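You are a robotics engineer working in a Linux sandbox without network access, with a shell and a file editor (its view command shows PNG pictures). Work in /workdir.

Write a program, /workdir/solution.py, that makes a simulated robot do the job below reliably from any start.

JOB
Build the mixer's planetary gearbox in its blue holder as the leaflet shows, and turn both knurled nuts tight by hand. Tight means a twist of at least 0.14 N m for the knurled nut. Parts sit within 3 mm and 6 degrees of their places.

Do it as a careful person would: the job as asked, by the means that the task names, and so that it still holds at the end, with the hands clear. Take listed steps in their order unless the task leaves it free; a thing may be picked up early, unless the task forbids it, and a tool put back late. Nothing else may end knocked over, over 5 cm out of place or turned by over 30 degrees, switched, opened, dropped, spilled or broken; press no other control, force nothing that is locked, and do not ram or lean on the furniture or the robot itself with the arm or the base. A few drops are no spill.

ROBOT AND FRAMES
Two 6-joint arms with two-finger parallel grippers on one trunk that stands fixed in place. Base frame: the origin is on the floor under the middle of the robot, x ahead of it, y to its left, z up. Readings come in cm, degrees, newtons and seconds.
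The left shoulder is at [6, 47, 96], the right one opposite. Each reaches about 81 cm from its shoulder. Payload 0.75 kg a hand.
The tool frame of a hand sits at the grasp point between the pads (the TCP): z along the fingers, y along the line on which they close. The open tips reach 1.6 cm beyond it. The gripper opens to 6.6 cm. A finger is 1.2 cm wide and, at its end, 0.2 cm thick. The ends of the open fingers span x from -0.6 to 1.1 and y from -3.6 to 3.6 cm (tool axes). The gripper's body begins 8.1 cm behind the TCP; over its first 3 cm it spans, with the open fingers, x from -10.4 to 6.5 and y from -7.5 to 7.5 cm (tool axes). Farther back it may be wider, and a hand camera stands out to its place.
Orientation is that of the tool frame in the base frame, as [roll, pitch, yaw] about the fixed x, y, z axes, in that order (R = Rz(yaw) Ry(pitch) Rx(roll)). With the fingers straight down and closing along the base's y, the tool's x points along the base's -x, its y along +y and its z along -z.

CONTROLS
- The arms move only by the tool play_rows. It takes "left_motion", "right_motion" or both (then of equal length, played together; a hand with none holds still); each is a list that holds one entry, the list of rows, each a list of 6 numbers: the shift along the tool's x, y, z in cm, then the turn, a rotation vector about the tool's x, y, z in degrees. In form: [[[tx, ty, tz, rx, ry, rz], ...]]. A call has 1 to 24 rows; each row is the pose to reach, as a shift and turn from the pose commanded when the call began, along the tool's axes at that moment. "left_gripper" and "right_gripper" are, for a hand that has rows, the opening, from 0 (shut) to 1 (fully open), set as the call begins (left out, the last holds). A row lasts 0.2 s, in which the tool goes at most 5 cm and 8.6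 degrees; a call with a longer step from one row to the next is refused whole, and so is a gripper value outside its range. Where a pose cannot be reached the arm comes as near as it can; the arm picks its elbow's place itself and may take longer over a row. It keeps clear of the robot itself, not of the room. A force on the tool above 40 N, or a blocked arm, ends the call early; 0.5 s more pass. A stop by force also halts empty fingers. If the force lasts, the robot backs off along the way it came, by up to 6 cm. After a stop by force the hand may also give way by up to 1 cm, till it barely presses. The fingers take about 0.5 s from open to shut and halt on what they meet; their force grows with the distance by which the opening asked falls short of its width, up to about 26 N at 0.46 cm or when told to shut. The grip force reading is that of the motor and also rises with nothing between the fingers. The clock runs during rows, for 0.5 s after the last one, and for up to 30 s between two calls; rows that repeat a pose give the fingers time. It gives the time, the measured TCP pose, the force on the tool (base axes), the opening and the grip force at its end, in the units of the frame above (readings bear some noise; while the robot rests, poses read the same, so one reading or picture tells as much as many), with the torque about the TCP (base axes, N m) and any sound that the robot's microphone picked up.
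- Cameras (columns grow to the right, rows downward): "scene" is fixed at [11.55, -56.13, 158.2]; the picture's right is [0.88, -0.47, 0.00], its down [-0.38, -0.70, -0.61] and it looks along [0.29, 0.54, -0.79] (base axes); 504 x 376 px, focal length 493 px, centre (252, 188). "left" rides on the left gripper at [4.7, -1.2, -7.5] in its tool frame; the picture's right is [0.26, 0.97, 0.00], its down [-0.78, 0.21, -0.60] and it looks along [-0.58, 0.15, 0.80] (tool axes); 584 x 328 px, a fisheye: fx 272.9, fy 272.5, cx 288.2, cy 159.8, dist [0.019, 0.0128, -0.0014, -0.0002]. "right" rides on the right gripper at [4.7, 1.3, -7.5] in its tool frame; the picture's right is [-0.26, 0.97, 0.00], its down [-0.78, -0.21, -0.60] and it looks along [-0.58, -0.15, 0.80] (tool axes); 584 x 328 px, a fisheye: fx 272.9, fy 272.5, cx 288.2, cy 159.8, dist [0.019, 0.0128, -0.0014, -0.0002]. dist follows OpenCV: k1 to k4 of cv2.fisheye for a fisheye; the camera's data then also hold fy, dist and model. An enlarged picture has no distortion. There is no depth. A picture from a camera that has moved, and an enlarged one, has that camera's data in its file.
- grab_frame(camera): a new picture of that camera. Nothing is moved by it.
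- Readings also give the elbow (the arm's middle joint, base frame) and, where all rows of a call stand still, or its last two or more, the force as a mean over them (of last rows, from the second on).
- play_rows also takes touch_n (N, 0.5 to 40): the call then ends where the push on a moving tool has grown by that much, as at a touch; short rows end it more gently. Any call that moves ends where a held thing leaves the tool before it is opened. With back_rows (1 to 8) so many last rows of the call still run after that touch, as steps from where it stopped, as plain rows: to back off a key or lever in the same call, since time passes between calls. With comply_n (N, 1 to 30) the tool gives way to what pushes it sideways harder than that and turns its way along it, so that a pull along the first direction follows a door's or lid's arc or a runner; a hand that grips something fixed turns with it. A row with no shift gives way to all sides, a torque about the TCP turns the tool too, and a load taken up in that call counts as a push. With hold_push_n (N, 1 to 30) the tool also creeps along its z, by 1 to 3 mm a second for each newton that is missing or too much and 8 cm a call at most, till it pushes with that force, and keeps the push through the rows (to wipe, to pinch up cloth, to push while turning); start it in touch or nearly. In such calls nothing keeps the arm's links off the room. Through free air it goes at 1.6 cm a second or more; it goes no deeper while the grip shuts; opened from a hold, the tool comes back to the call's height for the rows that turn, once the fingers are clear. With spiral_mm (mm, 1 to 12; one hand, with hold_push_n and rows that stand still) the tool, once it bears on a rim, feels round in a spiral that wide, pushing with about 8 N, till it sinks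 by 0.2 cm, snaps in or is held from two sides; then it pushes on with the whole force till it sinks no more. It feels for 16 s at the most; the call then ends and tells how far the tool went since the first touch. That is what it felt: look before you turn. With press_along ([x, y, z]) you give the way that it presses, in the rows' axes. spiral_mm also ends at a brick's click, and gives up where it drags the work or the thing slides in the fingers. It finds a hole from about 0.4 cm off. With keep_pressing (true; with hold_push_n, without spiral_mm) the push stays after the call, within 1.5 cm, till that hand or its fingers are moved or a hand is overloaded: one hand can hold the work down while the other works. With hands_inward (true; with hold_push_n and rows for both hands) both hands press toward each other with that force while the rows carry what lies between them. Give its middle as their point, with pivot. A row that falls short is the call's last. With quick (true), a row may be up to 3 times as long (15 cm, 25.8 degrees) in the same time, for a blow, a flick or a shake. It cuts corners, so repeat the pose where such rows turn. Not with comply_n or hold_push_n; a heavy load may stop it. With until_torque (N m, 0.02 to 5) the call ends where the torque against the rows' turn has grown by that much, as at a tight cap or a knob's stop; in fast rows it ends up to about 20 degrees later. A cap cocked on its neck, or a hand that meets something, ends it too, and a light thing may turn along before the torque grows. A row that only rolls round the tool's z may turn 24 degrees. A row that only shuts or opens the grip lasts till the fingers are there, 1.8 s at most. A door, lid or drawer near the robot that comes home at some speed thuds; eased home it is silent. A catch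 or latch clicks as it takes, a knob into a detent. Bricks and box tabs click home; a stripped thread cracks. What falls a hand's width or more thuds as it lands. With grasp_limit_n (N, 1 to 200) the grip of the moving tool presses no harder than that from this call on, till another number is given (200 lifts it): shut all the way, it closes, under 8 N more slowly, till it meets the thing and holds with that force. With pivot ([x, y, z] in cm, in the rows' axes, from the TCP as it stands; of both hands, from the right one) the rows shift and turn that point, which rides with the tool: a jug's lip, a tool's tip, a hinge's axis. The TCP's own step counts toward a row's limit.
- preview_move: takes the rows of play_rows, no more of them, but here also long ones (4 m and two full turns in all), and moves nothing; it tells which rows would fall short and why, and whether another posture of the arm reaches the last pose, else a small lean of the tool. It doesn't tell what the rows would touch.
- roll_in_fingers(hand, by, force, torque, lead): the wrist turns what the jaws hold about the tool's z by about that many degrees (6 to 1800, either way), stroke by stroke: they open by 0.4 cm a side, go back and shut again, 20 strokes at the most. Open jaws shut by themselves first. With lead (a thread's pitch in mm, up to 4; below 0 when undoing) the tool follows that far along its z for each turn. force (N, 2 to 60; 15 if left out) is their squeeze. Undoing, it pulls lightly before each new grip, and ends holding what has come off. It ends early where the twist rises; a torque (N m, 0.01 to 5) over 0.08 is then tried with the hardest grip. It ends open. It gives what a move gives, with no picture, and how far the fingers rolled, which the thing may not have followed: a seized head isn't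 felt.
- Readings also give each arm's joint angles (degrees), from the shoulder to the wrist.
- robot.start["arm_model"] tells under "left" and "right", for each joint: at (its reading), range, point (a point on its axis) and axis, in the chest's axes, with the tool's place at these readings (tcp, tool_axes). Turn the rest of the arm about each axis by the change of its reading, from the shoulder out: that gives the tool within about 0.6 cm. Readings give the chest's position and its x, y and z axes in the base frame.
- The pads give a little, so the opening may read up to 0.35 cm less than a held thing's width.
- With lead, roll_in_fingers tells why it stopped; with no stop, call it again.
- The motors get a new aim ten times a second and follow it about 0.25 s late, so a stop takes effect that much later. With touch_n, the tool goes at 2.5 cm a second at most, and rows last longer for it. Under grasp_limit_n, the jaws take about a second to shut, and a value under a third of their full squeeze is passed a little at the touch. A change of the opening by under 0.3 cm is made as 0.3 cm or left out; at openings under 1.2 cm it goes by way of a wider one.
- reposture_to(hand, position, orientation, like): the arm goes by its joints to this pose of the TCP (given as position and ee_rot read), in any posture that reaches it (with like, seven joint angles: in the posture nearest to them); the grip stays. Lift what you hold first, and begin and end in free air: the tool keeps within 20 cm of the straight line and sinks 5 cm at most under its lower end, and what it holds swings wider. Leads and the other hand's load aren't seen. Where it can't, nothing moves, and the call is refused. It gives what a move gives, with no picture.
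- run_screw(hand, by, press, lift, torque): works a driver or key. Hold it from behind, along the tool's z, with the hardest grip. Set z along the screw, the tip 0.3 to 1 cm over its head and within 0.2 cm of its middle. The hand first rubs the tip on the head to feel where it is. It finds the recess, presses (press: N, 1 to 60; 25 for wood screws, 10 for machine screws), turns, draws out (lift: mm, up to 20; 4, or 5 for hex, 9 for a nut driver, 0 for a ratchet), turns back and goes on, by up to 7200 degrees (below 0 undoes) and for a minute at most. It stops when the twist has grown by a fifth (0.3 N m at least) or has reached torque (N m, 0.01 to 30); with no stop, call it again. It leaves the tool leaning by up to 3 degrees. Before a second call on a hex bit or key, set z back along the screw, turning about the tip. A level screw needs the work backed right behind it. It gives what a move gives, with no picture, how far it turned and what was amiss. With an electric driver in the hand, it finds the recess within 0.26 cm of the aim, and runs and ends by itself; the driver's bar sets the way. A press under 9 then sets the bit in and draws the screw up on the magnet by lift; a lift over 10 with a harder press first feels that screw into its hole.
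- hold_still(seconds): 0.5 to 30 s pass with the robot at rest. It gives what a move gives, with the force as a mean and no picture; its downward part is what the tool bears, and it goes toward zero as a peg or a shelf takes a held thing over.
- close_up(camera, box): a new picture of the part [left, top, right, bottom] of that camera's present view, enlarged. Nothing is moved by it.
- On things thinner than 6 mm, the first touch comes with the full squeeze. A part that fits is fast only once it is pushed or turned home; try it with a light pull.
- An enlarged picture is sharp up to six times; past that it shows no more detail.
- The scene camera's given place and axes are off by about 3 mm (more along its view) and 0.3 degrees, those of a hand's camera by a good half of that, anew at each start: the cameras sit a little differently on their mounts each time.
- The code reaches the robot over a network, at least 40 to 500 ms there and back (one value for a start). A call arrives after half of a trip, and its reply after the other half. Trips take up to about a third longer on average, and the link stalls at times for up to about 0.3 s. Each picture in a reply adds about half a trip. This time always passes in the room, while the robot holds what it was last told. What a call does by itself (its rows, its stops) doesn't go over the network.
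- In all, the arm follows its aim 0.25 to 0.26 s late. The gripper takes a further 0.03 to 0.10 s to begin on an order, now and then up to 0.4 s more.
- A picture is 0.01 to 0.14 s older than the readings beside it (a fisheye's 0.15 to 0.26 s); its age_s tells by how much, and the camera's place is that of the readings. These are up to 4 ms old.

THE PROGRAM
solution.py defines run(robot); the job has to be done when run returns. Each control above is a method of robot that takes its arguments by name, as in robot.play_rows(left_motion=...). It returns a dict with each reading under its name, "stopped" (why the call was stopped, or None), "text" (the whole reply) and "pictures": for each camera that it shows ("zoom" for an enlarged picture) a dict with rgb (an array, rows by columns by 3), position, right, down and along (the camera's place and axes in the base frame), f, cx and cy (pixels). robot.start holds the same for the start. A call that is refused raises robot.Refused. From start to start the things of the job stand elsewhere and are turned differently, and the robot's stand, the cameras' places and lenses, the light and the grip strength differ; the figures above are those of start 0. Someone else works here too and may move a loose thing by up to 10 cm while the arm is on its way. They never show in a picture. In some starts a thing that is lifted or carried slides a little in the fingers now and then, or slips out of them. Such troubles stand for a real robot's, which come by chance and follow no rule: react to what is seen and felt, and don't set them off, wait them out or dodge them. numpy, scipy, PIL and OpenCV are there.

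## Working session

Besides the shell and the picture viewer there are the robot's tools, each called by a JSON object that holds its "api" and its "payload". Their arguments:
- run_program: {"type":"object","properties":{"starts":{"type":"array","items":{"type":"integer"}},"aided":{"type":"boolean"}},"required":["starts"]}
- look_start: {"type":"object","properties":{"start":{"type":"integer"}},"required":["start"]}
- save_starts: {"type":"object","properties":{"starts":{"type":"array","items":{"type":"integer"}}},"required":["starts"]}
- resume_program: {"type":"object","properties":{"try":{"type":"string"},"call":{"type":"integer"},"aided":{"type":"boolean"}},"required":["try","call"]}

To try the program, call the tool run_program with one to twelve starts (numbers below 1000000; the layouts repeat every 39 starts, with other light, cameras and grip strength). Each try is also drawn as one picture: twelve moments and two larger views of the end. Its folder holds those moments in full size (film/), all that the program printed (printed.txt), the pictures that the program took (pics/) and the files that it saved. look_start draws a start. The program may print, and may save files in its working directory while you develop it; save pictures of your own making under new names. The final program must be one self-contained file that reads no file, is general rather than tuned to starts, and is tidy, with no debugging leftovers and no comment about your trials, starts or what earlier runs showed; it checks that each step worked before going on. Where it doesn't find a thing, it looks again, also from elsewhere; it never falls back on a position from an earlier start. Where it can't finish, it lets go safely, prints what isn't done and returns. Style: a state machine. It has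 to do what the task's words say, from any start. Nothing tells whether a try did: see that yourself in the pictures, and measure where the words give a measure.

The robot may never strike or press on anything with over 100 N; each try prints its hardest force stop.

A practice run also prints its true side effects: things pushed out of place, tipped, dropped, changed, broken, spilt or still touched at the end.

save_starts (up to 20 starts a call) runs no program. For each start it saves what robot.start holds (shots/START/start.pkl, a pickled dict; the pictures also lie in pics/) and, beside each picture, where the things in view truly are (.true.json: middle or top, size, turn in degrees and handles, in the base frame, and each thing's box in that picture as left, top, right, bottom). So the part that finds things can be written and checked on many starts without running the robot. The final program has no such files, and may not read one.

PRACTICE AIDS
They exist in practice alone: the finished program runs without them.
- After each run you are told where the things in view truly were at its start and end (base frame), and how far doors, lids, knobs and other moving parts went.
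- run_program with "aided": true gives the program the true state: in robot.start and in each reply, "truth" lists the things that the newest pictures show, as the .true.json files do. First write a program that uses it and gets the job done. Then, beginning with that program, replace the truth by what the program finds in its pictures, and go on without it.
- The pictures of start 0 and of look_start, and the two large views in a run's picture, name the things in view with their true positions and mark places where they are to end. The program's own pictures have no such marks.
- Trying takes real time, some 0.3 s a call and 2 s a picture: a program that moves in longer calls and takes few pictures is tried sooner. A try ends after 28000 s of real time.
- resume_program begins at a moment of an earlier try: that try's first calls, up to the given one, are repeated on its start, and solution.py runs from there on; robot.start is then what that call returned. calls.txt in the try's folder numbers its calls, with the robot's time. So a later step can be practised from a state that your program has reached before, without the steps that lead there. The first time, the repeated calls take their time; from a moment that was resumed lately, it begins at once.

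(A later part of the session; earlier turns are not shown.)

```bash
cd /workdir; cat src/f_world.py src/g_see.py
```

```text
# ----------------------------------------------------------------------------------------------
# What is known of the bench, and how the gripper gets at things on it.
# ----------------------------------------------------------------------------------------------

TRAVEL = BENCH + 13.5
DOWN = np.diag([-1.0, 1, -1])
WORK_AREA = ((-24, 24), (-43, 40))  # ahead of and to the left of the holder
CELL = 0.4
ROUND_NUT = 3.2  # the opening between two strokes


def leaflet_corners(foot, right, left):
    return [(foot + x, y, BENCH + z) for y in (right, left) for x, z in ((0, 0), (15, 27), (25, 0))]


@dataclass(eq=False)
class Thing:
    kind: Kind
    frame: np.ndarray
    fitted: bool = False

    @property
    def body(self):
        return self.kind.shape, self.frame

    @property
    def middle(self):
        return carry(self.frame, UP * self.kind.height / 2)

    def clashes(self, other):
        """Whether the two cannot both be there."""
        apart = length((self.middle - other.middle)[:2])
        if self.kind is other.kind:
            return apart < max(1.7, 0.7 * self.kind.width)
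        return apart < 1.2 and abs(self.kind.height - other.kind.height) < 2 and BLOCK not in (self.kind, other.kind)


class World:
    def __init__(self, holder):
        self.holder = holder
        self.things = []
        ahead, across = (np.arange(*ends, CELL) for ends in WORK_AREA)
        self.cells = np.stack(np.broadcast_arrays(ahead[:, None], across, 0), -1) + holder[:3, 3]
        self.green = np.zeros(self.cells.shape[:2], bool)
        self.bench = self.green.copy()
        self.raise_walls()

    def note_bench(self, view):
        """Take in where a view shows the bare bench."""
        green = view.sample(view.project(self.cells), view.colours["green"].astype(np.float32)) > 0.9
        green[green] = view.sees(self.cells[green])
        self.green |= ndimage.binary_opening(green)
        if self.green.any():
            rim = cv2.convexHull(np.argwhere(self.green)[:, ::-1].astype(np.int32))
            self.bench = cv2.fillConvexPoly(self.green.astype(np.uint8), rim, 1) > 0
        self.raise_walls()

    def raise_walls(self):
        """Leaflets stand in a row behind the holder, except where the bench was seen to go on."""
        xs, ys = self.cells[:, 0, 0], self.cells[0, :, 1]
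        ends = np.where(self.green, xs[:, None], 0).max(0)[np.abs(ys - self.holder[1, 3]) < 14]
        foot = self.holder[0, 3] + np.clip(np.percentile(ends, 70) - self.holder[0, 3], 8.5, 11)
        gaps = self.green[(xs > foot + 2.5) & (xs < foot + 11)].sum(0) > 1
        edges = np.r_[-150, ys, 150]
        self.leaflets, self.foot = Shape(), foot
        for run, in ndimage.find_objects(ndimage.label(~np.r_[False, gaps, False])[0]):
            right, left = edges[run][[0, -1]]
            if left - right > 9:
                self.leaflets.hull(leaflet_corners(foot, right, left))
        self.walls = Shape().box((0, 150), (-150, 150), (0, BENCH)).box((-40, 18), (-70, 70), (0, 89))
        for side in ((-150, ys[0]), (ys[-1], 150)):
            self.walls.box((xs[0], 150), side, (0, BENCH + 7))
        self.walls.hulls += self.leaflets.hulls

    def on_bench(self, places):
        cells = np.round((places[..., :2] - self.cells[0, 0, :2]) / CELL).astype(int) + 1
        rows, columns = np.moveaxis(np.clip(cells, 0, np.array(self.bench.shape) + 1), -1, 0)
        return np.pad(self.bench, 1)[rows, columns]

    def gearbox(self):
        return [(HOLDER, self.holder)] + [thing.body for thing in self.things if thing.fitted]

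    def bodies(self, but=None):
        return [(HOLDER, self.holder)] + [thing.body for thing in self.things if thing is not but]

    def enter(self, thing):
        """Note a loose thing, in the place of whatever was believed to lie there."""
        self.things = [other for other in self.things if other.fitted or not thing.clashes(other)] + [thing]

    def support(self, kind, place):
        """What a part that stands over this place rests on, if not the bench, and at what height."""
        for thing in self.things:
            x, y, _ = carry(inverse(thing.frame), place)
            if thing.kind is BLOCK and abs(x) < 2.3 and abs(y) < 9.6:
                return thing, BENCH + (2.0 if kind is BLACK_CARRIER else BLOCK.height)
            if (thing.kind.reversible and not thing.fitted and kind.height > 2.5 and kind is not BLOCK
                    and math.hypot(x, y) < thing.kind.width / 2 + 0.1):
                return thing, thing.frame[2, 3] + thing.kind.height
        x, y, _ = carry(inverse(self.holder), place)
        return None, BENCH + 0.6 * (abs(x) < 4.3 and abs(y) < 5.6)

    def obstacles(self, place, but=None):
        """Points on everything that stands round a place."""
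        points = np.vstack([carry(frame, shape.skin) for shape, frame in self.bodies(but)])
        away = length(points[:, :2] - place[:2])
        return points[(away < 22) & (points[:, 2] > place[2] - 2.5)]

    def clearance(self, tool, opening, points):
        """The gripper's room, less an allowance that grows with the distance from its tips."""
        hand = fingers(round(opening, 1))
        corners = np.vstack(hand.corners + PALM.corners)
        reach = length(corners - PINCH)
        corners = carry(tool, corners)
        room = (self.walls.distance(corners) - 0.07 * reach)[reach > opening / 2 + 2].min()
        local = carry(inverse(tool), points[points[:, 2] > corners[:, 2].min() - 0.03])
        allowance = 0.04 * np.maximum(1.6 - local[:, 2], 0)
        for shape, near in ((hand, (np.abs(local[:, 0]) < 4.2) & (local[:, 2] < 2.6)),
                            (PALM, local[:, 2] < -5.5)):
            near &= np.abs(local[:, 1]) < 8.5
            room = (shape.distance(local[near]) - allowance[near]).min(initial=room)
        return room


def grasp(kind, lean, yaw):
    """The tool's pose in the frame of a part that it holds. The fingers lean about the line on
    which they close: with the camera below them for a positive lean, else with it above."""
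    rotation = about_z(yaw) @ about_y(-lean) @ DOWN
    to_corner = np.clip(lean / 75, -0.2, 0.2)
    height = kind.grip + 0.5 * math.cos(lean * RAD) + (0.5 - abs(to_corner)) * abs(math.sin(lean * RAD))
    return pose(UP * height - rotation @ (PINCH + (to_corner, 0, 0)), rotation)


def squared(grip, kind):
    """Where the shutting pads bring a part that stands so in the tool's frame."""
    pinch = carry(grip, UP * (kind.grip + 0.3))
    tilt = np.cross(grip[:3, 2], grip[:3, 2] * (1, 0, 1)) / RAD
    return nudge(np.r_[0, -pinch[1], 0, tilt], pinch) @ grip


def stances(world, arm, kind, frame, opening, rise, but):
    """The cost of each lean and yaw at which the arm can hold a part that stands so."""
    points = world.obstacles(carry(frame, UP * kind.grip), but)
    own = carry(frame, kind.shape.skin)
    own = own[length(kind.shape.skin[:, :2]) > kind.width / 2 + 0.15] if kind.eared else own[:0]
    points = np.vstack([points, own])
    costs = {}
    for lean, yaw in itertools.product(range(-50, 51, 5), range(0, 360, 10)):
        tool = frame @ grasp(kind, lean, yaw)
        strain = max(arm.strain(tool), arm.strain(shifted(tool, UP * rise)))
        if strain < 1:
            room = min(world.clearance(tool, width, points)
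                       for width in {opening, kind.width if kind.eared else opening})
            if room > 0.03:
                costs[lean, yaw] = 2 * strain ** 2 + 12 * max(0, 0.6 - room) ** 2
    return costs


@dataclass
class Plan:
    arm: Arm
    thing: Thing
    goal: np.ndarray
    lean: float
    pick_yaw: float
    place_yaw: float
    cost: float
    step: object = None  # None if the part is only set aside


def plan_transfer(world, arms, thing, goal, rise, held=None):
    """The easiest way for one arm to take a part, unless it holds it, and bring it to the goal."""
    kind, plans = thing.kind, []
    for arm in arms:
        if held:
            picks = {(held.lean, held.pick_yaw): 0}
        else:
            picks = stances(world, arm, kind, thing.frame, open_for(kind), 5, thing)
        places = stances(world, arm, kind, goal, kind.width + 0.5, rise, thing) if picks else {}
        for (lean, pick_yaw), (same, place_yaw) in itertools.product(picks, places):
            if lean == same and not (kind.eared and (pick_yaw - place_yaw) % 180):
                sight = ((lean + 26 - kind.slant) / 40) ** 2 + (lean / 32) ** 2
                plans.append(Plan(arm, thing, goal, lean, pick_yaw, place_yaw,
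                                  picks[lean, pick_yaw] + places[lean, place_yaw] + sight))
    return min(plans, key=lambda plan: plan.cost, default=None)


def plan_aside(world, arms, thing, held=None):
    """A way to bring a part to a roomy place on the bench."""
    free = world.bench.copy()
    free[world.cells[..., 0] > world.foot - 6] = False
    for shape, frame in world.bodies(thing):
        cells = np.round((carry(frame, shape.skin)[:, :2] - world.cells[0, 0, :2]) / CELL).astype(int)
        free[tuple(np.clip(cells, 0, np.array(free.shape) - 1).T)] = False
    room = ndimage.distance_transform_edt(np.pad(free, 1))[1:-1, 1:-1] * CELL - thing.kind.size / 2
    away = length((world.cells - world.holder[:3, 3])[..., :2])
    merit = np.where((room > 1.5) & (away > 12), np.minimum(room, 5) - away / 15, -np.inf)
    for _ in range(5):
        if merit.max() > -np.inf:
            place = world.cells[np.unravel_index(merit.argmax(), merit.shape)]
            goal = pose([*place[:2], BENCH], yaw=yaw_of(world.holder))
            if plan := plan_transfer(world, arms, thing, goal, 5, held):
                return plan
            merit[length(world.cells - place) < 7] = -np.inf
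    return None


def plan_strokes(world, arms, nut, seat):
    """The arm, the lean and the yaws of a long and easy clockwise stroke round a nut."""
    plans = []
    for arm in arms:
        costs = stances(world, arm, NUT, seat, ROUND_NUT, 3, nut)
        for (lean, first), span in itertools.product(costs, range(30, 121, 10)):
            worst = max(costs.get((lean, yaw % 360), np.inf) for yaw in range(first - span, first + 1, 10))
            plans.append((300 / span + worst + ((lean - 10) / 50) ** 2, arm, lean, first, first - span))
    cost, *plan = min(plans, key=lambda plan: plan[0], default=[np.inf])
    if cost == np.inf:
        raise Trouble("there is no room to turn the nut")
    return plan


def open_for(kind):
    return min(kind.width + 1.6, FULL_OPENING)


def lifted(arm, angles, level):
    """Raise the arm at its shoulder till the whole gripper is above a level."""
    angles = angles.copy()
    for _ in range(3):
        points = carry(arm.tool_at(angles), HAND_CORNERS)
        lowest = points[points[:, 2].argmin()]
        angles[SHOULDER] -= max(0, level - lowest[2]) / length((lowest - arm.chain.shoulder)[:2]) / RAD
    return angles


def drawn_back(arm, angles, foot):
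    """Draw the arm back till the whole gripper is before the row of leaflets."""
    tool = arm.tool_at(angles)
    x, _, z = carry(tool, HAND_CORNERS).T
    depth = (x - foot - (z - BENCH) * 15 / 27)[z < BENCH + 31].max(initial=-9) + 4
    back = arm.angles_for(shifted(tool, (-depth, 0, 0))) if depth > 0 else None
    return angles if back is None else back


def travel(arm, target, foot, hang=0.0, **options):
    """Go over everything on the bench, and before the leaflets, to a pose."""
    start, end = arm.angles, arm.angles_for(target)
    if end is None:
        raise Trouble("out of reach")
    count = int(np.abs(end - start).max() / 5) + 2
    over = [lifted(arm, angles, TRAVEL + hang) for angles in np.linspace(start, end, count)]
    path = [start, over[0], *(drawn_back(arm, angles, foot) for angles in over), over[-1], end]
    arm.glide([angles for pair in itertools.pairwise(path) for angles in np.linspace(*pair, 4)[1:]], **options)


def viewpoint(arm, point, lean, yaw, distance):
    """The tool's pose from which its camera sees a point just ahead of the fingertips."""
    rotation = about_z(yaw) @ about_y(-lean) @ DOWN
    eye = arm.mount[:3, 3]
    return pose(point - rotation @ (eye + unit(np.array([1.0, 0, 1.6]) - eye) * distance), rotation)


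def bearing(arm, point):
    way = point - arm.chain.shoulder
    return math.atan2(way[1], way[0]) / RAD


def find_viewpoint(world, arm, point, distance, lean, turned):
    """The viewpoint nearest to the wished lean and turn from the arm's own line, or None."""
    choices = sorted(itertools.product(range(-50, 51, 5), range(-90, 91, 10)),
                     key=lambda choice: math.hypot(choice[0] - lean, (choice[1] - turned) / 2))
    points = world.obstacles(point)
    for lean, turned in choices:
        tool = viewpoint(arm, point, lean, bearing(arm, point) + turned + 180 * (lean < 0), distance)
        if arm.strain(tool) < 0.7 and world.clearance(tool, FULL_OPENING, points) > 2.5:
            return tool
    return None
# ----------------------------------------------------------------------------------------------
# Finding the holder, and learning from it how the arms and cameras lie off their readings.
# ----------------------------------------------------------------------------------------------


class SceneCamera:
    def __init__(self, robot):
        self.robot = robot
        self.lens = View(robot.start["pictures"]["scene"])

    def look_wide(self):
        return View(self.robot.grab_frame(camera="scene")["pictures"]["scene"])

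    def look(self, point, radius):
        box = self.lens.box_round(point, radius)
        return View(self.robot.close_up(camera="scene", box=box)["pictures"]["zoom"])


def blobs(mask, least):
    count, labels, stats, middles = cv2.connectedComponentsWithStats(mask.astype(np.uint8))
    return [(labels == k, middles[k]) for k in range(1, count) if stats[k, 4] >= least]


def holder_guesses(view):
    """Places on the bench where something blue of about the holder's size lies."""
    guesses = []
    for mask, middle in blobs(view.colours["blue"], 40):
        place = view.on_level(middle, BENCH + 1.5)
        if 15 < mask.sum() / view.scale(place) ** 2 < 200 and abs(place[1]) < 30 and place[0] < 66:
            guesses.append(pose([*place[:2], BENCH]))
    return guesses


def fit_holder(view, frame, spread, search):
    first = fit([view], [(HOLDER, frame)], frame[:3, 3], spread, search=search, reach=0.6, grain=0.12)
    frame = first.motion @ frame
    second = fit([view], [(HOLDER, frame)], frame[:3, 3], spread, reach=0.25)
    second.motion = second.motion @ first.motion
    return second


def solve_offsets(arms, sights, seen):
    """Joint offsets of the arms, and the holder's pose, from sights of it: each the arm, its
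    angles and the holder's pose in its camera's frame."""
    def holder_of(values):
        return pose(seen[:3, 3] + values[:3], yaw=yaw_of(seen) + values[3])

    def misses(values):
        offsets = dict(zip(arms, values[4:].reshape(-1, 6)))
        found = [values[:4] / (0.5, 0.5, 0.05, 0.4), values[4:] / 3]
        for arm, angles, holder in sights:
            believed = arm.chain.forward(angles + offsets[arm]) @ arm.mount @ holder
            found.append(gap(believed, holder_of(values)) / np.repeat([0.2, 0.4], 3))
        return np.concatenate(found)

    values = least_squares(misses, np.zeros(4 + 6 * len(arms)), loss="soft_l1").x
    for arm, offsets in zip(arms, values[4:].reshape(-1, 6)):
        arm.offsets = offsets
    return holder_of(values)


def fit_fingers(views):
    """Where the open fingers are in views that are placed in the tool's frame."""
    def tried(share):
        start = pose(share * (views[0].eye - PINCH))
        found = fit(views, [(fingers(FULL_OPENING), start)], np.zeros(3), spread_of(0.25, 0.01),
                    search=0.6, reach=0.25)
        found.motion = found.motion @ start
        return found

    return max(map(tried, np.linspace(-0.06, 0.06, 5)), key=lambda found: found.match)


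def follow_gearbox(world, view, held):
    """The gearbox has some play in its holder: find how it sits there."""
    parts = [thing for thing in world.things if thing.fitted]
    found = fit([view], [thing.body for thing in parts], world.holder[:3, 3],
                spread_of([0.03, 0.03, 0.002], [0.01, 0.01, 1]), [*held, (HOLDER, world.holder, 0)], reach=0.15)
    note("  sits", found.match, gap(found.motion @ parts[0].frame, world.holder)[[0, 1, 5]])
    for thing in parts:
        thing.frame = found.motion @ thing.frame


def follow_carrier(world, view, carrier, held):
    """A carrier turns freely in the gearbox: find how far it has turned, with the planets on it."""
    riders = [thing for thing in world.things if thing.fitted and thing.kind.period == 20
              and 0 < thing.frame[2, 3] - carrier.frame[2, 3] < carrier.kind.height]
    group, pivot = [carrier, *riders], carrier.frame[:3, 3]
    others = held + [(*thing.body, 0.02) for thing in world.things if thing.fitted and thing not in group]
    spread = spread_of([0.03, 0.03, 0.002], [0.01, 0.01, 3])

    def tried(angle):
        start = nudge(np.r_[0, 0, 0, 0, 0, angle], pivot)
        found = fit([view], [(thing.kind.shape, start @ thing.frame) for thing in group], pivot, spread, others, reach=0.12)
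        return (found.match - 0.25) * found.count - 6 * (angle != 0), found.motion @ start

    match, motion = max(map(tried, np.arange(-40, 41, 8)), key=lambda entry: entry[0])
    note("carrier", match, gap(motion @ carrier.frame, carrier.frame))
    for thing in group:
        thing.frame = motion @ thing.frame


def fit_part(view, kind, frame, spread, others=(), search=0.0):
    """A part's best match and pose near a frame. Its teeth and its close-lying rims are easily
    taken one for another, so the fit starts from several turns and distances."""
    def refined(start, search, reach):
        pivot = carry(start, UP * kind.height / 2)
        found = fit([view], [(kind.shape, start)], pivot, spread, others, search, reach, 0.05)
        return found.match, found.motion @ start

    turns = np.arange(3) * kind.period / 3 if 0 < kind.period <= 30 else [0]
    tries = [refined(frame @ pose(yaw=angle), search, 0.2) for angle in turns]
    frame = max(tries, key=lambda entry: entry[0])[1]
    for share in (-0.025, 0, 0.025):
        tries.append(refined(shifted(frame, share * (view.eye - carry(frame, UP * kind.height))), 0, 0.06))
    return max(tries[-3:], key=lambda entry: entry[0])
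```

```bash
cd /workdir; cat src/g_sort.py
```

```text
# ----------------------------------------------------------------------------------------------
# Telling what lies on the bench.
# ----------------------------------------------------------------------------------------------


def unexplained(world, view, known, grow, thinnest):
    """Patches of the view's grid, largest first, that show neither the bench nor a known thing."""
    pixels, places = view.grid
    shows = {name: mask[pixels[..., 1], pixels[..., 0]] for name, mask in view.colours.items()}
    mask = ~shows["green"] & ~shows["blue"] & world.on_bench(places)
    mask[mask] = view.sees(places[mask], [(world.leaflets, np.eye(4), 0.3),
                                          *((shape, frame, 0.2) for shape, frame, _ in view.blockers)])
    for thing in known:
        if thing.kind is BLOCK:
            mask &= ~(view.covered_by(*thing.body, 0.7) & shows["bronze"])
        else:
            mask &= ~view.covered_by(*thing.body, grow)
    area = (view.scale(view.on_level(view.size / 2, BENCH)) / pixels[0, 1, 0]) ** 2
    width = 2 * int(thinnest * area ** 0.5 / 2) + 1
    mask = cv2.morphologyEx(mask.astype(np.uint8), cv2.MORPH_OPEN, np.ones((width, width)))
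    return sorted((patch for patch, _ in blobs(mask, 0.3 * area)), key=np.sum, reverse=True)


def moved_by(view, frame, kind, shift):
    """The frame slid along the bench till it appears shifted by so many pixels."""
    middle = carry(frame, UP * kind.height / 2)
    return shifted(frame, view.on_level(view.project(middle) + shift, middle[2]) - middle)


def rested(world, view, kind, frame):
    """The upright pose that looks the same in the view and rests on what lies under it."""
    middle = carry(frame, UP * kind.height / 2)
    for level in BENCH + np.array([2.72, 2.0, 1.2, 0.9, 0.7, 0.6, 0]):
        place = view.on_level(view.project(middle), level + kind.height / 2)
        if world.support(kind, place)[1] > level - 0.05:
            break
    return pose([*place[:2], level], yaw=yaw_of(frame))


def search_for(world, view, kind, place, reach, others):
    """Where near a place the kind's edges lie best on the view's, and how well."""
    def best_of(frames, reach):
        tries = [(*view.best_shift([(kind.shape, frame)], reach, others), frame) for frame in frames]
        shift, score, frame = max(tries, key=lambda entry: entry[1])
        return score, rested(world, view, kind, moved_by(view, frame, kind, shift))

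    turns = np.arange(3) * kind.period / 3 if kind.period else [0]
    score, frame = best_of([pose([*place[:2], BENCH], yaw=angle) for angle in turns], reach)
    if kind.period > 30:
        turns = np.arange(0, kind.period, 5 if kind.eared else 10)
    return best_of([frame @ pose(yaw=angle) for angle in turns], 0.25 if kind.period > 30 else 0.6)


def standing_spread(kind, shift, rise):
    return spread_of([shift, shift, rise], [0.4, 0.4, 4 if kind.period else 0.01])


def weigh(view, kind, frame, others):
    """Fit a part near a frame. Returns the length of edge that speaks for it, its match and pose."""
    match, frame = fit_part(view, kind, frame, standing_spread(kind, 0.3, 0.3), others)
    if (match < 0.5 or view.sees(carry(frame, kind.shape.skin)).mean() < 0.75
            or kind.colour not in view.colours_of(kind.shape, frame, others)):
        return 0.0, match, frame
    edges = len(view.edges([(kind.shape, frame)], others)[0]) * kind.shape.spacing
    return (match - 0.45) * math.sqrt(edges), match, frame


def identify(world, view, patch, others):
    """The part that best explains a patch of the view, or None."""
    pixels = view.grid[0][patch]
    span = 2 * cv2.minEnclosingCircle(view.grid[1][patch][:, :2].astype(np.float32))[1]
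    tries = []
    for kind in PARTS:
        shown = view.colours[kind.colour][pixels[:, 1], pixels[:, 0]] if kind.colour != "steel" else [1]
        if span > 0.7 * kind.width and np.mean(shown) > 0.03:
            place = view.on_level(pixels.mean(0), BENCH + min(kind.grip + 0.5, kind.height))
            score, frame = search_for(world, view, kind, place, min(4, abs(span - kind.width) / 2 + 1), others)
            if score > 0.2:
                tries.append((*weigh(view, kind, frame, others), kind, score))
    evidence, _, frame, kind, _ = max(tries, key=lambda entry: entry[0], default=(0, 0, 0, 0, 0))
    note("  ident", "%.1f" % span, *("%s:%.2f/%.2f/%.2f" % (t[3].name, t[4], t[1], t[0]) for t in sorted(tries, key=lambda t: -t[0])[:3]))
    return Thing(kind, frame) if evidence else None


def find_block(world, view):
    pixels, places = view.grid
    wood = view.colours["bronze"] & world.on_bench(places)
    wood[wood] = view.sees(places[wood], [(world.leaflets, np.eye(4), 0.3)])
    for patch, _ in blobs(ndimage.binary_opening(wood, iterations=3), 1500):
        top = view.on_level(pixels[patch], BENCH + BLOCK.height)[:, :2].astype(np.float32)
        middle, (first, second), angle = cv2.minAreaRect(top)
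        frame = pose([*middle, BENCH], yaw=angle + 90 * (first > second))
        found = fit([view], [(BLOCK.shape, frame)], frame[:3, 3], spread_of([3, 3, 0.01], [0.01, 0.01, 3]),
                    search=6, reach=0.8, grain=0.15)
        note("block", found.match, found.count, max(first, second))
        if max(first, second) > 6 and found.match > 0.5 and found.count > 110:
            world.enter(Thing(BLOCK, found.motion @ frame))


def vanished(view, thing):
    """Whether a view shows bare bench where a loose thing was."""
    covered = view.covered_by(*thing.body)
    return view.sees(thing.middle[None])[0] and covered.any() and view.colours["green"][covered].mean() > 0.9


def take_stock(world, view):
    """Bring the world's loose things up to date with an enlarged view. Returns those seen in it."""
    known = [thing for thing in world.things if thing.fitted or thing.kind is BLOCK]
    seen, failed = [], np.zeros(view.grid[1].shape[:2], bool)
    for _ in range(10):
        patches = [patch for patch in unexplained(world, view, known + seen, 0.12, 0.2) if not failed[patch].all()]
        if not patches:
            break
        others = [(*body, 0.05) for body in world.gearbox()] + [
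            (thing.kind.shape, shifted(thing.frame, 1.5 * unit(view.eye - thing.middle)), 0.12)
            for thing in seen if thing.kind.height > 2.5]
        thing = identify(world, view, patches[0], others)
        if thing is None or any(length(thing.middle - other.middle) < 1 for other in seen):
            failed |= patches[0]
        else:
            seen.append(thing)
            world.enter(Thing(thing.kind, rested(world, view, thing.kind, thing.frame)))
    for thing in seen:
        world.enter(Thing(thing.kind, rested(world, view, thing.kind, thing.frame)))
    return seen
```

```bash
cd /workdir; cat src/h_job.py
```

```text
# ----------------------------------------------------------------------------------------------
# The job.
# ----------------------------------------------------------------------------------------------


@dataclass
class Step:
    kind: Kind
    host: int | None  # the step whose part carries this one
    place: tuple  # in the host's frame
    entry: float  # the height over its seat at which it first meets the gearbox
    release: float  # the height at which the fingers have to let go


STEPS = [
    Step(HOUSING, None, (0, 0, 2.4), 1.2, 0),
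    Step(LARGE_BEARING, 0, (0, 0, 1.7), 0.9, 0.5),
    Step(OUTPUT_CARRIER, 0, (0, 0, -1.6), 4.2, 0.3),
    *(Step(STEEL_PLANET, 2, (*at, 4.85), 1.15, 0.7) for at in pin_places(4)),
    Step(TALL_RING, 0, (0, 0, 2.6), 4.9, 0),
    Step(BLACK_CARRIER, 2, (0, 0, 4.9), 1.15, 0.2),
    *(Step(BRONZE_PLANET, 8, (*at, 1.77), 0.83, 0.3) for at in pin_places(3)),
    Step(SHORT_RING, 0, (0, 0, 4.6), 2.9, 0),
    Step(PINION, 8, (0, 0, 1.77), 0.9, 0),
    Step(COVER, 0, (0, 0, 6.0), 2.85, 0),
    Step(SMALL_BEARING, 14, (0, 0, 0.88), 1.95, 0.55),
    *(Step(NUT, 0, (*at, 6.8), 0.72, 0.5) for at in STUDS),
]
PITCH = 0.08
TIGHT = 0.14  # N m
STATIONS = [(5, -15), (9, -30), (-10, -30), (-11, -11), (-11, 9), (4, 8), (9, 29), (-9, 27)]


class State(enum.Enum):
    FIND_HOLDER, CALIBRATE, SURVEY, CHOOSE, SEARCH, PICK, INSERT, SET_DOWN, CHECK, SCREW, \
        RECOVER, GIVE_UP, FINISH, END = range(14)


class Job:
    def __init__(self, robot):
        self.robot = robot
        self.arms = [Arm(robot, name) for name in ("left", "right")]
        self.scene = SceneCamera(robot)
        self.world = None
        self.arm = None  # the one at work; the other is parked
        self.plan = None
        self.grip = None  # the held part's pose in the tool's frame
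        self.built = []
        self.turned = 0  # by how much the latest nut has been turned
        self.setbacks = 0
        self.last_seen = None  # where a part went missing
        self.state = State.FIND_HOLDER

    def run(self):
        while self.state is not State.END:
            try:
                self.state = getattr(self, self.state.name.lower())()
            except (Trouble, self.robot.Refused) as trouble:
                print(f"{self.state.name.lower()}: {trouble}")
                self.setbacks += 1
                if self.state in (State.GIVE_UP, State.FINISH):
                    self.state = State.END
                else:
                    self.state = State.RECOVER if self.setbacks < 6 and self.world else State.GIVE_UP

    @property
    def step(self):
        return STEPS[len(self.built)]

    def seat(self, step):
        base = self.world.holder if step.host is None else self.built[step.host].frame
        return pose(carry(base, step.place), yaw=yaw_of(base))

    def lacking(self):
        needed = collections.Counter(step.kind for step in STEPS)
        return needed - collections.Counter(thing.kind for thing in self.world.things)

    # Moving about ------------------------------------------------------------------------------

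    def go(self, arm, target, hang=0.0, **options):
        if self.arm not in (None, arm):
            self.park(self.arm)
        self.arm = arm
        travel(arm, target, self.world.foot, hang, **options)

    def park(self, arm):
        arm.correction = np.eye(4)
        travel(arm, pose(arm.chain.shoulder + (24, 0, 8), DOWN), self.world.foot if self.world else 99)

    # Getting to know the bench -----------------------------------------------------------------

    def seek_holder(self, camera):
        for guess in holder_guesses(camera.look_wide()):
            view = camera.look(guess[:3, 3] + 2 * UP, 9)
            found = fit_holder(view, guess, spread_of([3, 3, 0.01], [0.01, 0.01, 2]), 5)
            if found.match > 0.55:
                return pose([*(found.motion @ guess)[:2, 3], BENCH], yaw=yaw_of(found.motion))
        return None

    def find_holder(self):
        holder = self.seek_holder(self.scene)
        for arm in self.arms:
            self.park(arm)
            if holder is None:
                holder = self.seek_holder(self.scene)
        if holder is None:
            raise Trouble("the blue holder is not to be seen")
        self.world = World(holder)
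        return State.CALIBRATE

    def calibrate(self):
        world, seen, sights = self.world, self.world.holder, []
        for arm in self.arms:
            glimpses = []
            stands = [(28, 25, 0), (22, 30, 35), (22, 30, -35), (22, 5, 0), (21, -20, 30), (19, -35, 20), (19, -30, -25)]
            for distance, lean, turned in stands:
                target = find_viewpoint(world, arm, world.holder[:3, 3] + 2 * UP, distance, lean, turned)
                if target is None:
                    continue
                self.go(arm, target)
                known = any(arm is sight[0] for sight in sights)
                view = arm.look(world.holder[:3, 3] + 2 * UP, 9 if known else 14)
                found = fit_holder(view, world.holder, spread_of(1, 2) if known else spread_of(2, 4), 2.5 if known else 6)
                if found.match > 0.55:
                    sights.append((arm, arm.angles, inverse(view.frame) @ found.motion @ world.holder))
                    world.holder = solve_offsets(self.arms, sights, seen)
                if distance == 28 or lean == -35:
                    glimpses.append(self.find_fingers(arm))
            found = fit_fingers(glimpses)
            note("fingers", found.match, found.motion[:3, 3], len(sights))
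            arm.mount = inverse(found.motion) @ arm.mount
            world.holder = solve_offsets(self.arms, sights, seen)
            note(arm.offsets, world.holder[:3, 3], yaw_of(world.holder))
        self.world = World(world.holder)
        return State.SURVEY

    def find_fingers(self, arm):
        view = arm.look(carry(arm.tool, [0.3, 0, 1]), 4.5)
        view.blockers, view.frame = [], arm.mount
        return view

    def look_round(self, point, fresh, lean=-20, turned=0):
        """Look at the bench round a point, and closely at whatever is not among the fresh things."""
        world = self.world
        arm = self.arms[int(point[1] < world.holder[1, 3] / 2)]
        arm.correction = np.eye(4)
        target = find_viewpoint(world, arm, point, 30, lean, turned)
        if target is None:
            return
        self.go(arm, target, **{arm.name + "_gripper": 1.0})
        wide = arm.look_wide()
        world.note_bench(wide)
        world.things = [thing for thing in world.things if thing.fitted or not vanished(wide, thing)]
        find_block(world, wide)
        tried = length(wide.grid[1] - point) > 13
        for _ in range(16):
            known = [thing for thing in world.things if thing.fitted or thing.kind is BLOCK] + fresh
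            patches = [patch for patch in unexplained(world, wide, known, 0.7, 0.6) if tried[patch].mean() < 0.6]
            if not patches:
                break
            places = wide.on_level(wide.grid[0][patches[0]], BENCH + 1)
            middle = (places.min(0) + places.max(0)) / 2
            radius = np.clip(length(places - middle).max() + 2, 5, 9)
            fresh += take_stock(world, arm.look(middle, radius))
            tried |= patches[0] | (length(wide.grid[1] - middle) < 3)

    def survey(self):
        fresh = []
        for ahead, left in STATIONS:
            self.look_round(self.world.holder[:3, 3] + (ahead, left, 0), fresh)
        return State.SEARCH if self.lacking() else State.CHOOSE

    def search(self):
        """Look again for what is lacking: first where it was last, then everywhere from other sides."""
        points = [self.world.holder[:3, 3] + (ahead, left, 0) for ahead, left in [(0, 0), *STATIONS]]
        if self.last_seen is not None:
            points = sorted([self.last_seen, *points], key=lambda point: length(point - self.last_seen))
        for lean, turned in ((-20, 0), (0, 35), (-30, -35)):
            fresh = []
            for point in points:
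                if not self.lacking():
                    return State.CHOOSE
                self.look_round(point, fresh, lean, turned)
        if self.step.kind in self.lacking():
            raise Trouble(f"the {self.step.kind.name} is not to be found")
        return State.CHOOSE

    # Choosing what to move ---------------------------------------------------------------------

    def choose(self):
        world = self.world
        if len(self.built) == len(STEPS):
            return State.FINISH
        step = self.step
        loose = [thing for thing in world.things if not thing.fitted and thing.kind is not BLOCK]
        wanted = [thing for thing in loose if thing.kind is step.kind]
        if not wanted:
            return State.SEARCH
        for thing in loose:
            below = world.support(thing.kind, thing.frame[:3, 3])[0]
            by_holder = length((thing.middle - world.holder[:3, 3])[:2]) < 8 and thing.kind.height > 2.5
            if below in wanted or (by_holder and thing not in wanted):
                self.plan = plan_aside(world, self.arms, thing)
                if self.plan:
                    return State.PICK
        goal = shifted(self.seat(step), UP * step.release)
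        plans = [plan_transfer(world, self.arms, thing, goal, step.entry + 3) for thing in wanted]
        self.plan = min(filter(None, plans), key=lambda plan: plan.cost, default=None)
        if self.plan is None:
            raise Trouble(f"there is no way to bring the {step.kind.name} to its place")
        self.plan.step = step
        return State.PICK

    # Taking a part -----------------------------------------------------------------------------

    def locate(self, search):
        """Look at the loose part; correct where it lies and how the arm stands to the bench."""
        arm, thing, kind = self.arm, self.plan.thing, self.plan.thing.kind
        view = arm.look(thing.middle, kind.size * 0.6 + search + 0.6)
        others = [(*body, 0.05) for body in self.world.bodies(thing)]
        match, frame = fit_part(view, kind, thing.frame, standing_spread(kind, search, 0.4), others, search)
        note("locate", kind.name, match, gap(frame, thing.frame))
        if match < 0.45 or kind.colour not in view.colours_of(kind.shape, frame, others):
            raise Trouble(f"the {kind.name} is not where it was")
        thing.frame = pose([*frame[:2, 3], thing.frame[2, 3]], yaw=yaw_of(frame))
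        arm.correct(frame @ inverse(thing.frame), view)

    def pick(self):
        plan = self.plan
        arm, thing, kind = plan.arm, plan.thing, plan.thing.kind
        note("==", kind.name, arm.name, plan.lean, plan.pick_yaw, plan.place_yaw, plan.cost)
        yaw = yaw_of(thing.frame) + plan.pick_yaw

        def target(height=0.0):
            turned = plan.pick_yaw if kind.eared else yaw - yaw_of(thing.frame)
            return shifted(thing.frame @ grasp(kind, plan.lean, turned), UP * height)

        above = kind.height - kind.grip + 2.5
        back = -heading(yaw) * above * max(0, math.tan(plan.lean * RAD) - 0.2)
        arm.correction = np.eye(4)
        self.go(arm, shifted(target(above), back), **{arm.name + "_gripper": 1.0})
        self.locate(1.7)
        arm.grip(open_for(kind))
        near = min(1.2, above - 2)
        arm.glide(arm.line(arm.tool, target(above - 1.7)) + arm.line(target(above - 1.7), target(near)), 0.5)
        self.locate(0.4)
        arm.settle(target(0.5), within=0.12)
        arm.settle(target(0.06), within=0.1, under=0.1)
        arm.grip(0, 12)
        arm.grip(0)
        note("opening", arm.opening, arm.miss(target(), PINCH))
        if abs(arm.opening + 0.1 - kind.width) > 0.3:
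            raise Trouble(f"the fingers did not shut on the {kind.name}")
        self.grip = squared(inverse(arm.tool) @ thing.frame, kind)
        start = arm.tool
        arm.slide(shifted(start, UP * 1.2), 0.15)
        arm.slide(shifted(start, UP * 5), 0.5)
        self.check_grip(arm.look(carry(arm.tool @ self.grip, UP * kind.height / 2), kind.size * 0.55 + 0.6))
        return State.INSERT if plan.step else State.SET_DOWN

    def check_grip(self, view):
        """Follow the part in the fingers: by a little, or by more if it has clearly slid."""
        arm, thing, kind = self.arm, self.plan.thing, self.plan.thing.kind
        held, pinch, spin = arm.tool @ self.grip, carry(arm.tool, PINCH), 1 if kind.period else 0.01
        firm = fit([view], [(kind.shape, held)], pinch, spread_of([0.1, 0.1, 0.03], [0.2, 0.2, 3 * spin]), reach=0.15)
        slid = fit([view], [(kind.shape, held)], pinch, spread_of(0.3, [4, 4, 6 * spin]), search=0.7)
        found = slid if slid.match > firm.match + 0.08 else firm
        note("grip", firm.match, gap(firm.motion @ held, held), *(("SLID", slid.match, gap(slid.motion @ held, held)) if found is slid else ()))
        if found.match < 0.4:
            raise Trouble(f"the {kind.name} is not in the fingers")
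        thing.frame = found.motion @ held
        self.grip = inverse(arm.tool) @ thing.frame

    # Putting it in -----------------------------------------------------------------------------

    def sight_gearbox(self, point, search=0.0):
        """Look at the gearbox; correct how the arm stands to it, and how far its carrier has turned."""
        arm, world = self.arm, self.world
        view = arm.look(point, 5.5)
        held = [] if self.grip is None else [(self.plan.thing.kind.shape, arm.tool @ self.grip, 0.08)]
        found = fit([view], world.gearbox(), point, spread_of(0.4, 0.7), held, search, 0.25)
        arm.correct(found.motion, view)
        note("gearbox", found.match, found.count, gap(found.motion @ pose(point), pose(point)))
        held = [(shape, arm.tool @ self.grip, grow) for shape, _, grow in held]
        if self.built:
            follow_gearbox(world, view, held)
        for first, last in ((2, 8), (8, 14)):
            if first < len(self.built) <= last:
                follow_carrier(world, view, self.built[first], held)
        return view

    def lower(self, target, step):
        """Feed the held part down. Where it is held up, feel round under a light push."""
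        arm, foot = self.arm, self.grip[:3, 3]
        free, touches, held_at, trace = [arm.force[2]], 0, np.inf, []
        for count in range(80):
            miss = arm.miss(target(step.release), foot)
            height, aside = step.release - miss[2], length(miss[:2])
            push = arm.force[2] - np.median(free)
            trace.append("%.2f/%.2f/%.0f" % (height - step.entry, aside, push))
            if height < held_at - 0.25:
                touches, held_at = 0, height
            nearly = -miss[2] < min(0.25, (step.entry - step.release) / 3)
            if miss[2] > -0.06 or touches > (2 if nearly else 4 if step.kind is NUT else 26):
                break
            if push > 2.5 and height < step.entry + 0.3:
                touches += 1
                miss[:2] += heading(55.0 * touches)[:2] * min(0.2, 0.02 + 0.012 * touches) * (touches > 3)
                miss[2] = np.clip((push - 5) / 25, -0.08, 0.15)
            elif height > step.entry - 0.15:
                miss[2] = -np.clip(height - step.entry - 0.1, 0.2 if aside < 0.08 + count / 300 else 0.02, 0.3)
            else:
                miss[2] = max(miss[2] - 0.05, -0.4)
                miss[:2] *= max(0, 1 - 0.05 / aside)
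            if height > step.entry + 0.15:
                free.append(arm.force[2])
            arm.approach(miss, foot)
        note("down", *trace, "left", height - step.release)
        if push > 2.5:
            arm.relax()

    def carrying_to(self, goal, height):
        """The tool's pose that holds the part so high over its goal."""
        plan, kind = self.plan, self.plan.thing.kind
        turned = yaw_of(grasp(kind, plan.lean, plan.place_yaw) @ self.grip)
        turned = 180 * round(turned / 180) if kind.eared else turned + yaw_of(plan.goal) - yaw_of(goal)
        return shifted(goal, UP * height) @ pose(yaw=turned) @ inverse(self.grip)

    def insert(self):
        arm, step, kind = self.arm, self.step, self.step.kind
        entry = step.entry

        def target(height):
            return self.carrying_to(self.seat(step), height)

        def watch(search=0.0):
            self.check_grip(self.sight_gearbox(self.seat(step)[:3, 3] + UP * entry, search))
            miss = arm.miss(target(0), self.grip[:3, 3])
            note("seen", miss, "over entry", -miss[2] - entry)
            return -miss[2], length(miss[:2])

        arm.correction = np.eye(4)
        self.go(arm, target(max(entry + 1.5, BENCH + 10.5 - self.seat(step)[2, 3] - kind.grip)), kind.grip + 0.5)
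        height, _ = watch(1.0)
        if height > entry + 1.7:
            arm.glide(arm.line(arm.tool, target(height)) + arm.line(target(height), target(entry + 1.2)), 0.4)
        for tries_left in (3, 2, 1, 0):
            arm.settle(target(entry + 0.6), self.grip[:3, 3], 0.12)
            watch()
            self.lower(target, step)
            height, aside = watch()
            show_truth(kind)
            if kind is NUT:
                if height < entry + 0.1 and aside < 0.15 - 0.02 * tries_left:
                    break
            elif height < step.release + (0.3 if aside < 0.07 else 0.15) or height < entry - 2:
                break
            if tries_left < 2 and height < entry - 0.35:
                break
            arm.slide(target(entry + 0.9), 0.2)
            if not tries_left:
                raise Trouble(f"the {kind.name} does not go in")
        self.let_go(target(step.release if kind is NUT else 0) @ self.grip)
        return State.CHECK

    def let_go(self, resting):
        """Open as far as there is room, and rise."""
        arm, thing, kind = self.arm, self.plan.thing, self.plan.thing.kind
        points = self.world.obstacles(resting[:3, 3] + UP * kind.grip, thing)
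        widths = [width for width in np.linspace(open_for(kind), kind.width + 0.5, 4)
                  if self.world.clearance(shifted(arm.tool, UP * 0.2), width, points) > 0.1]
        start = arm.tool
        thing.frame, self.grip = resting, None
        arm.grip(max(widths, default=kind.width + 0.5))
        arm.slide(shifted(start, UP * 1.2), 0.15)
        arm.slide(shifted(start, UP * max(3, resting[2, 3] + kind.height + 3 - start[2, 3], BENCH + 12 - start[2, 3])), 0.4)
        arm.grip(FULL_OPENING)

    def check(self):
        world, thing, kind = self.world, self.plan.thing, self.plan.thing.kind
        goal, thing.fitted = thing.frame, True
        self.built.append(thing)
        view = self.sight_gearbox(goal[:3, 3])
        others = [(*body, 0.02) for body in world.bodies(thing)]
        match, frame = fit_part(view, kind, thing.frame, standing_spread(kind, 0.1, 0.3), others)
        note("placed", match, gap(frame, thing.frame))
        near = thing.frame[:2, 3] + np.clip(frame[:2, 3] - thing.frame[:2, 3], -0.06, 0.06) / 2
        thing.frame = pose([*near, goal[2, 3]], yaw=yaw_of(frame))
        self.setbacks, self.turned = 0, 0
        return State.SCREW if kind is NUT else State.CHOOSE

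    def screw(self):
        """Turn the nut down in strokes, and on while the fingers slip, till it is tight."""
        nut, step = self.built[-1], STEPS[len(self.built) - 1]
        arm, lean, first, last = plan_strokes(self.world, self.arms, nut, self.seat(step))
        note("strokes", arm.name, lean, first, last)

        def tool(yaw, height=0.0):
            height += max(0, step.release - PITCH * self.turned / 360)
            return shifted(self.seat(step) @ grasp(NUT, lean, yaw), UP * height)

        def stroke(start, end):
            arm.glide([arm.angles_for(tool(yaw)) for yaw in np.linspace(start, end, 16)[1:]])

        def watch(search=0.0):
            self.sight_gearbox(self.seat(step)[:3, 3] + UP, search)
            view = arm.look(nut.middle, 2.2)
            others = [(*body, 0.02) for body in self.world.bodies(nut)]
            match, frame = fit_part(view, NUT, nut.frame, standing_spread(NUT, 0.05, 0.3), others)
            note("nut", match, gap(frame, self.seat(step)), self.turned)
            nut_truth(self, "")
            if match < 0.4:
                raise Trouble("the nut is not on its stud")
            nut.frame = pose([*self.seat(step)[:2, 3], frame[2, 3]], yaw=yaw_of(frame))
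            return frame[2, 3] - self.seat(step)[2, 3]

        arm.correction = np.eye(4)
        self.go(arm, tool(first, 3), **{arm.name + "_gripper": 1.0})
        watch(1.0)
        arm.grip(ROUND_NUT)
        arm.slide(tool(first, 1.3), 0.4)
        watch()
        twists, hard = [], []
        while len(hard) < (6 if max(hard, default=0) >= TIGHT else 12):
            if self.turned > 12 * 360:
                raise Trouble("the nut does not get tight")
            if twists:
                stroke(last, first)
            if len(twists) % 5 == 2:
                watch()
            arm.settle(tool(first), within=0.15 if twists else 0.08, under=0.2)
            arm.grip(0, 200 if twists else 12)
            if abs(arm.opening + 0.1 - NUT.width) > 0.3:
                raise Trouble("the fingers did not shut on the nut")
            stroke(first, last)
            twists.append(arm.torque[2])
            note("stroke", self.turned, arm.torque, arm.force, arm.opening, arm.miss(tool(last), PINCH))
            arm.grip(ROUND_NUT)
            self.turned += first - last
            rise = twists[-1] - np.percentile(twists, 35)
            if self.turned > 5 * 360 and rise > 0.07:
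                hard.append(rise)
        arm.slide(tool(last, 3), 0.3)
        note("tight", np.array(hard))
        if watch() > 0.3:
            raise Trouble("the nut has not come down")
        return State.CHOOSE

    def set_down(self):
        arm, plan, kind = self.arm, self.plan, self.plan.thing.kind
        arm.correction = np.eye(4)
        self.go(arm, self.carrying_to(plan.goal, 3), kind.grip + 0.5)
        self.check_grip(arm.look(carry(arm.tool @ self.grip, UP * kind.height / 2), kind.size * 0.55 + 0.6))
        arm.slide(self.carrying_to(plan.goal, 1.5), 0.4)
        arm.settle(self.carrying_to(plan.goal, 1.2), self.grip[:3, 3], 0.3)
        free, trace = [arm.force[2]], []
        for _ in range(30):
            miss = arm.miss(self.carrying_to(plan.goal, -1), self.grip[:3, 3])
            trace.append("%.2f/%.0f" % (-1 - miss[2], arm.force[2]))
            if miss[2] > 0 or arm.force[2] > np.median(free[:4]) + 4:
                break
            free.append(arm.force[2])
            arm.approach(np.r_[0, 0, -0.2, miss[3:]], self.grip[:3, 3])
        note("set down", *trace)
        arm.relax()
        resting = arm.tool @ self.grip
        self.let_go(pose([*resting[:2, 3], BENCH], yaw=yaw_of(resting)))
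        self.locate(0.8)
        return State.CHOOSE

    # When things go wrong ----------------------------------------------------------------------

    def recover(self):
        arm, plan = self.arm, self.plan
        if plan is None:
            return State.SEARCH
        kind = plan.thing.kind
        arm.send([arm.aim])
        if self.grip is not None and abs(arm.opening + 0.1 - kind.width) < 0.4:
            arm.slide(shifted(arm.tool, UP * 5), 0.2)
            self.plan = plan_aside(self.world, [arm], plan.thing, plan)
            if self.plan:
                return State.SET_DOWN
            self.plan = plan
            return State.GIVE_UP
        self.grip, self.plan = None, None
        if not plan.thing.fitted:
            self.world.things = [thing for thing in self.world.things if thing is not plan.thing]
        self.last_seen = np.r_[arm.tool[:2, 3], BENCH]
        if arm.asked == 0:
            arm.grip(arm.opening + 0.8)
        arm.slide(shifted(arm.tool, UP * 5), 0.3)
        return State.SEARCH

    def give_up(self):
        print("Not done:", ", ".join(step.kind.name for step in STEPS[len(self.built):]))
        return State.FINISH

    def finish(self):
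        if self.arm:
            self.park(self.arm)
        return State.END


def run(robot):
    Job(robot).run()
```

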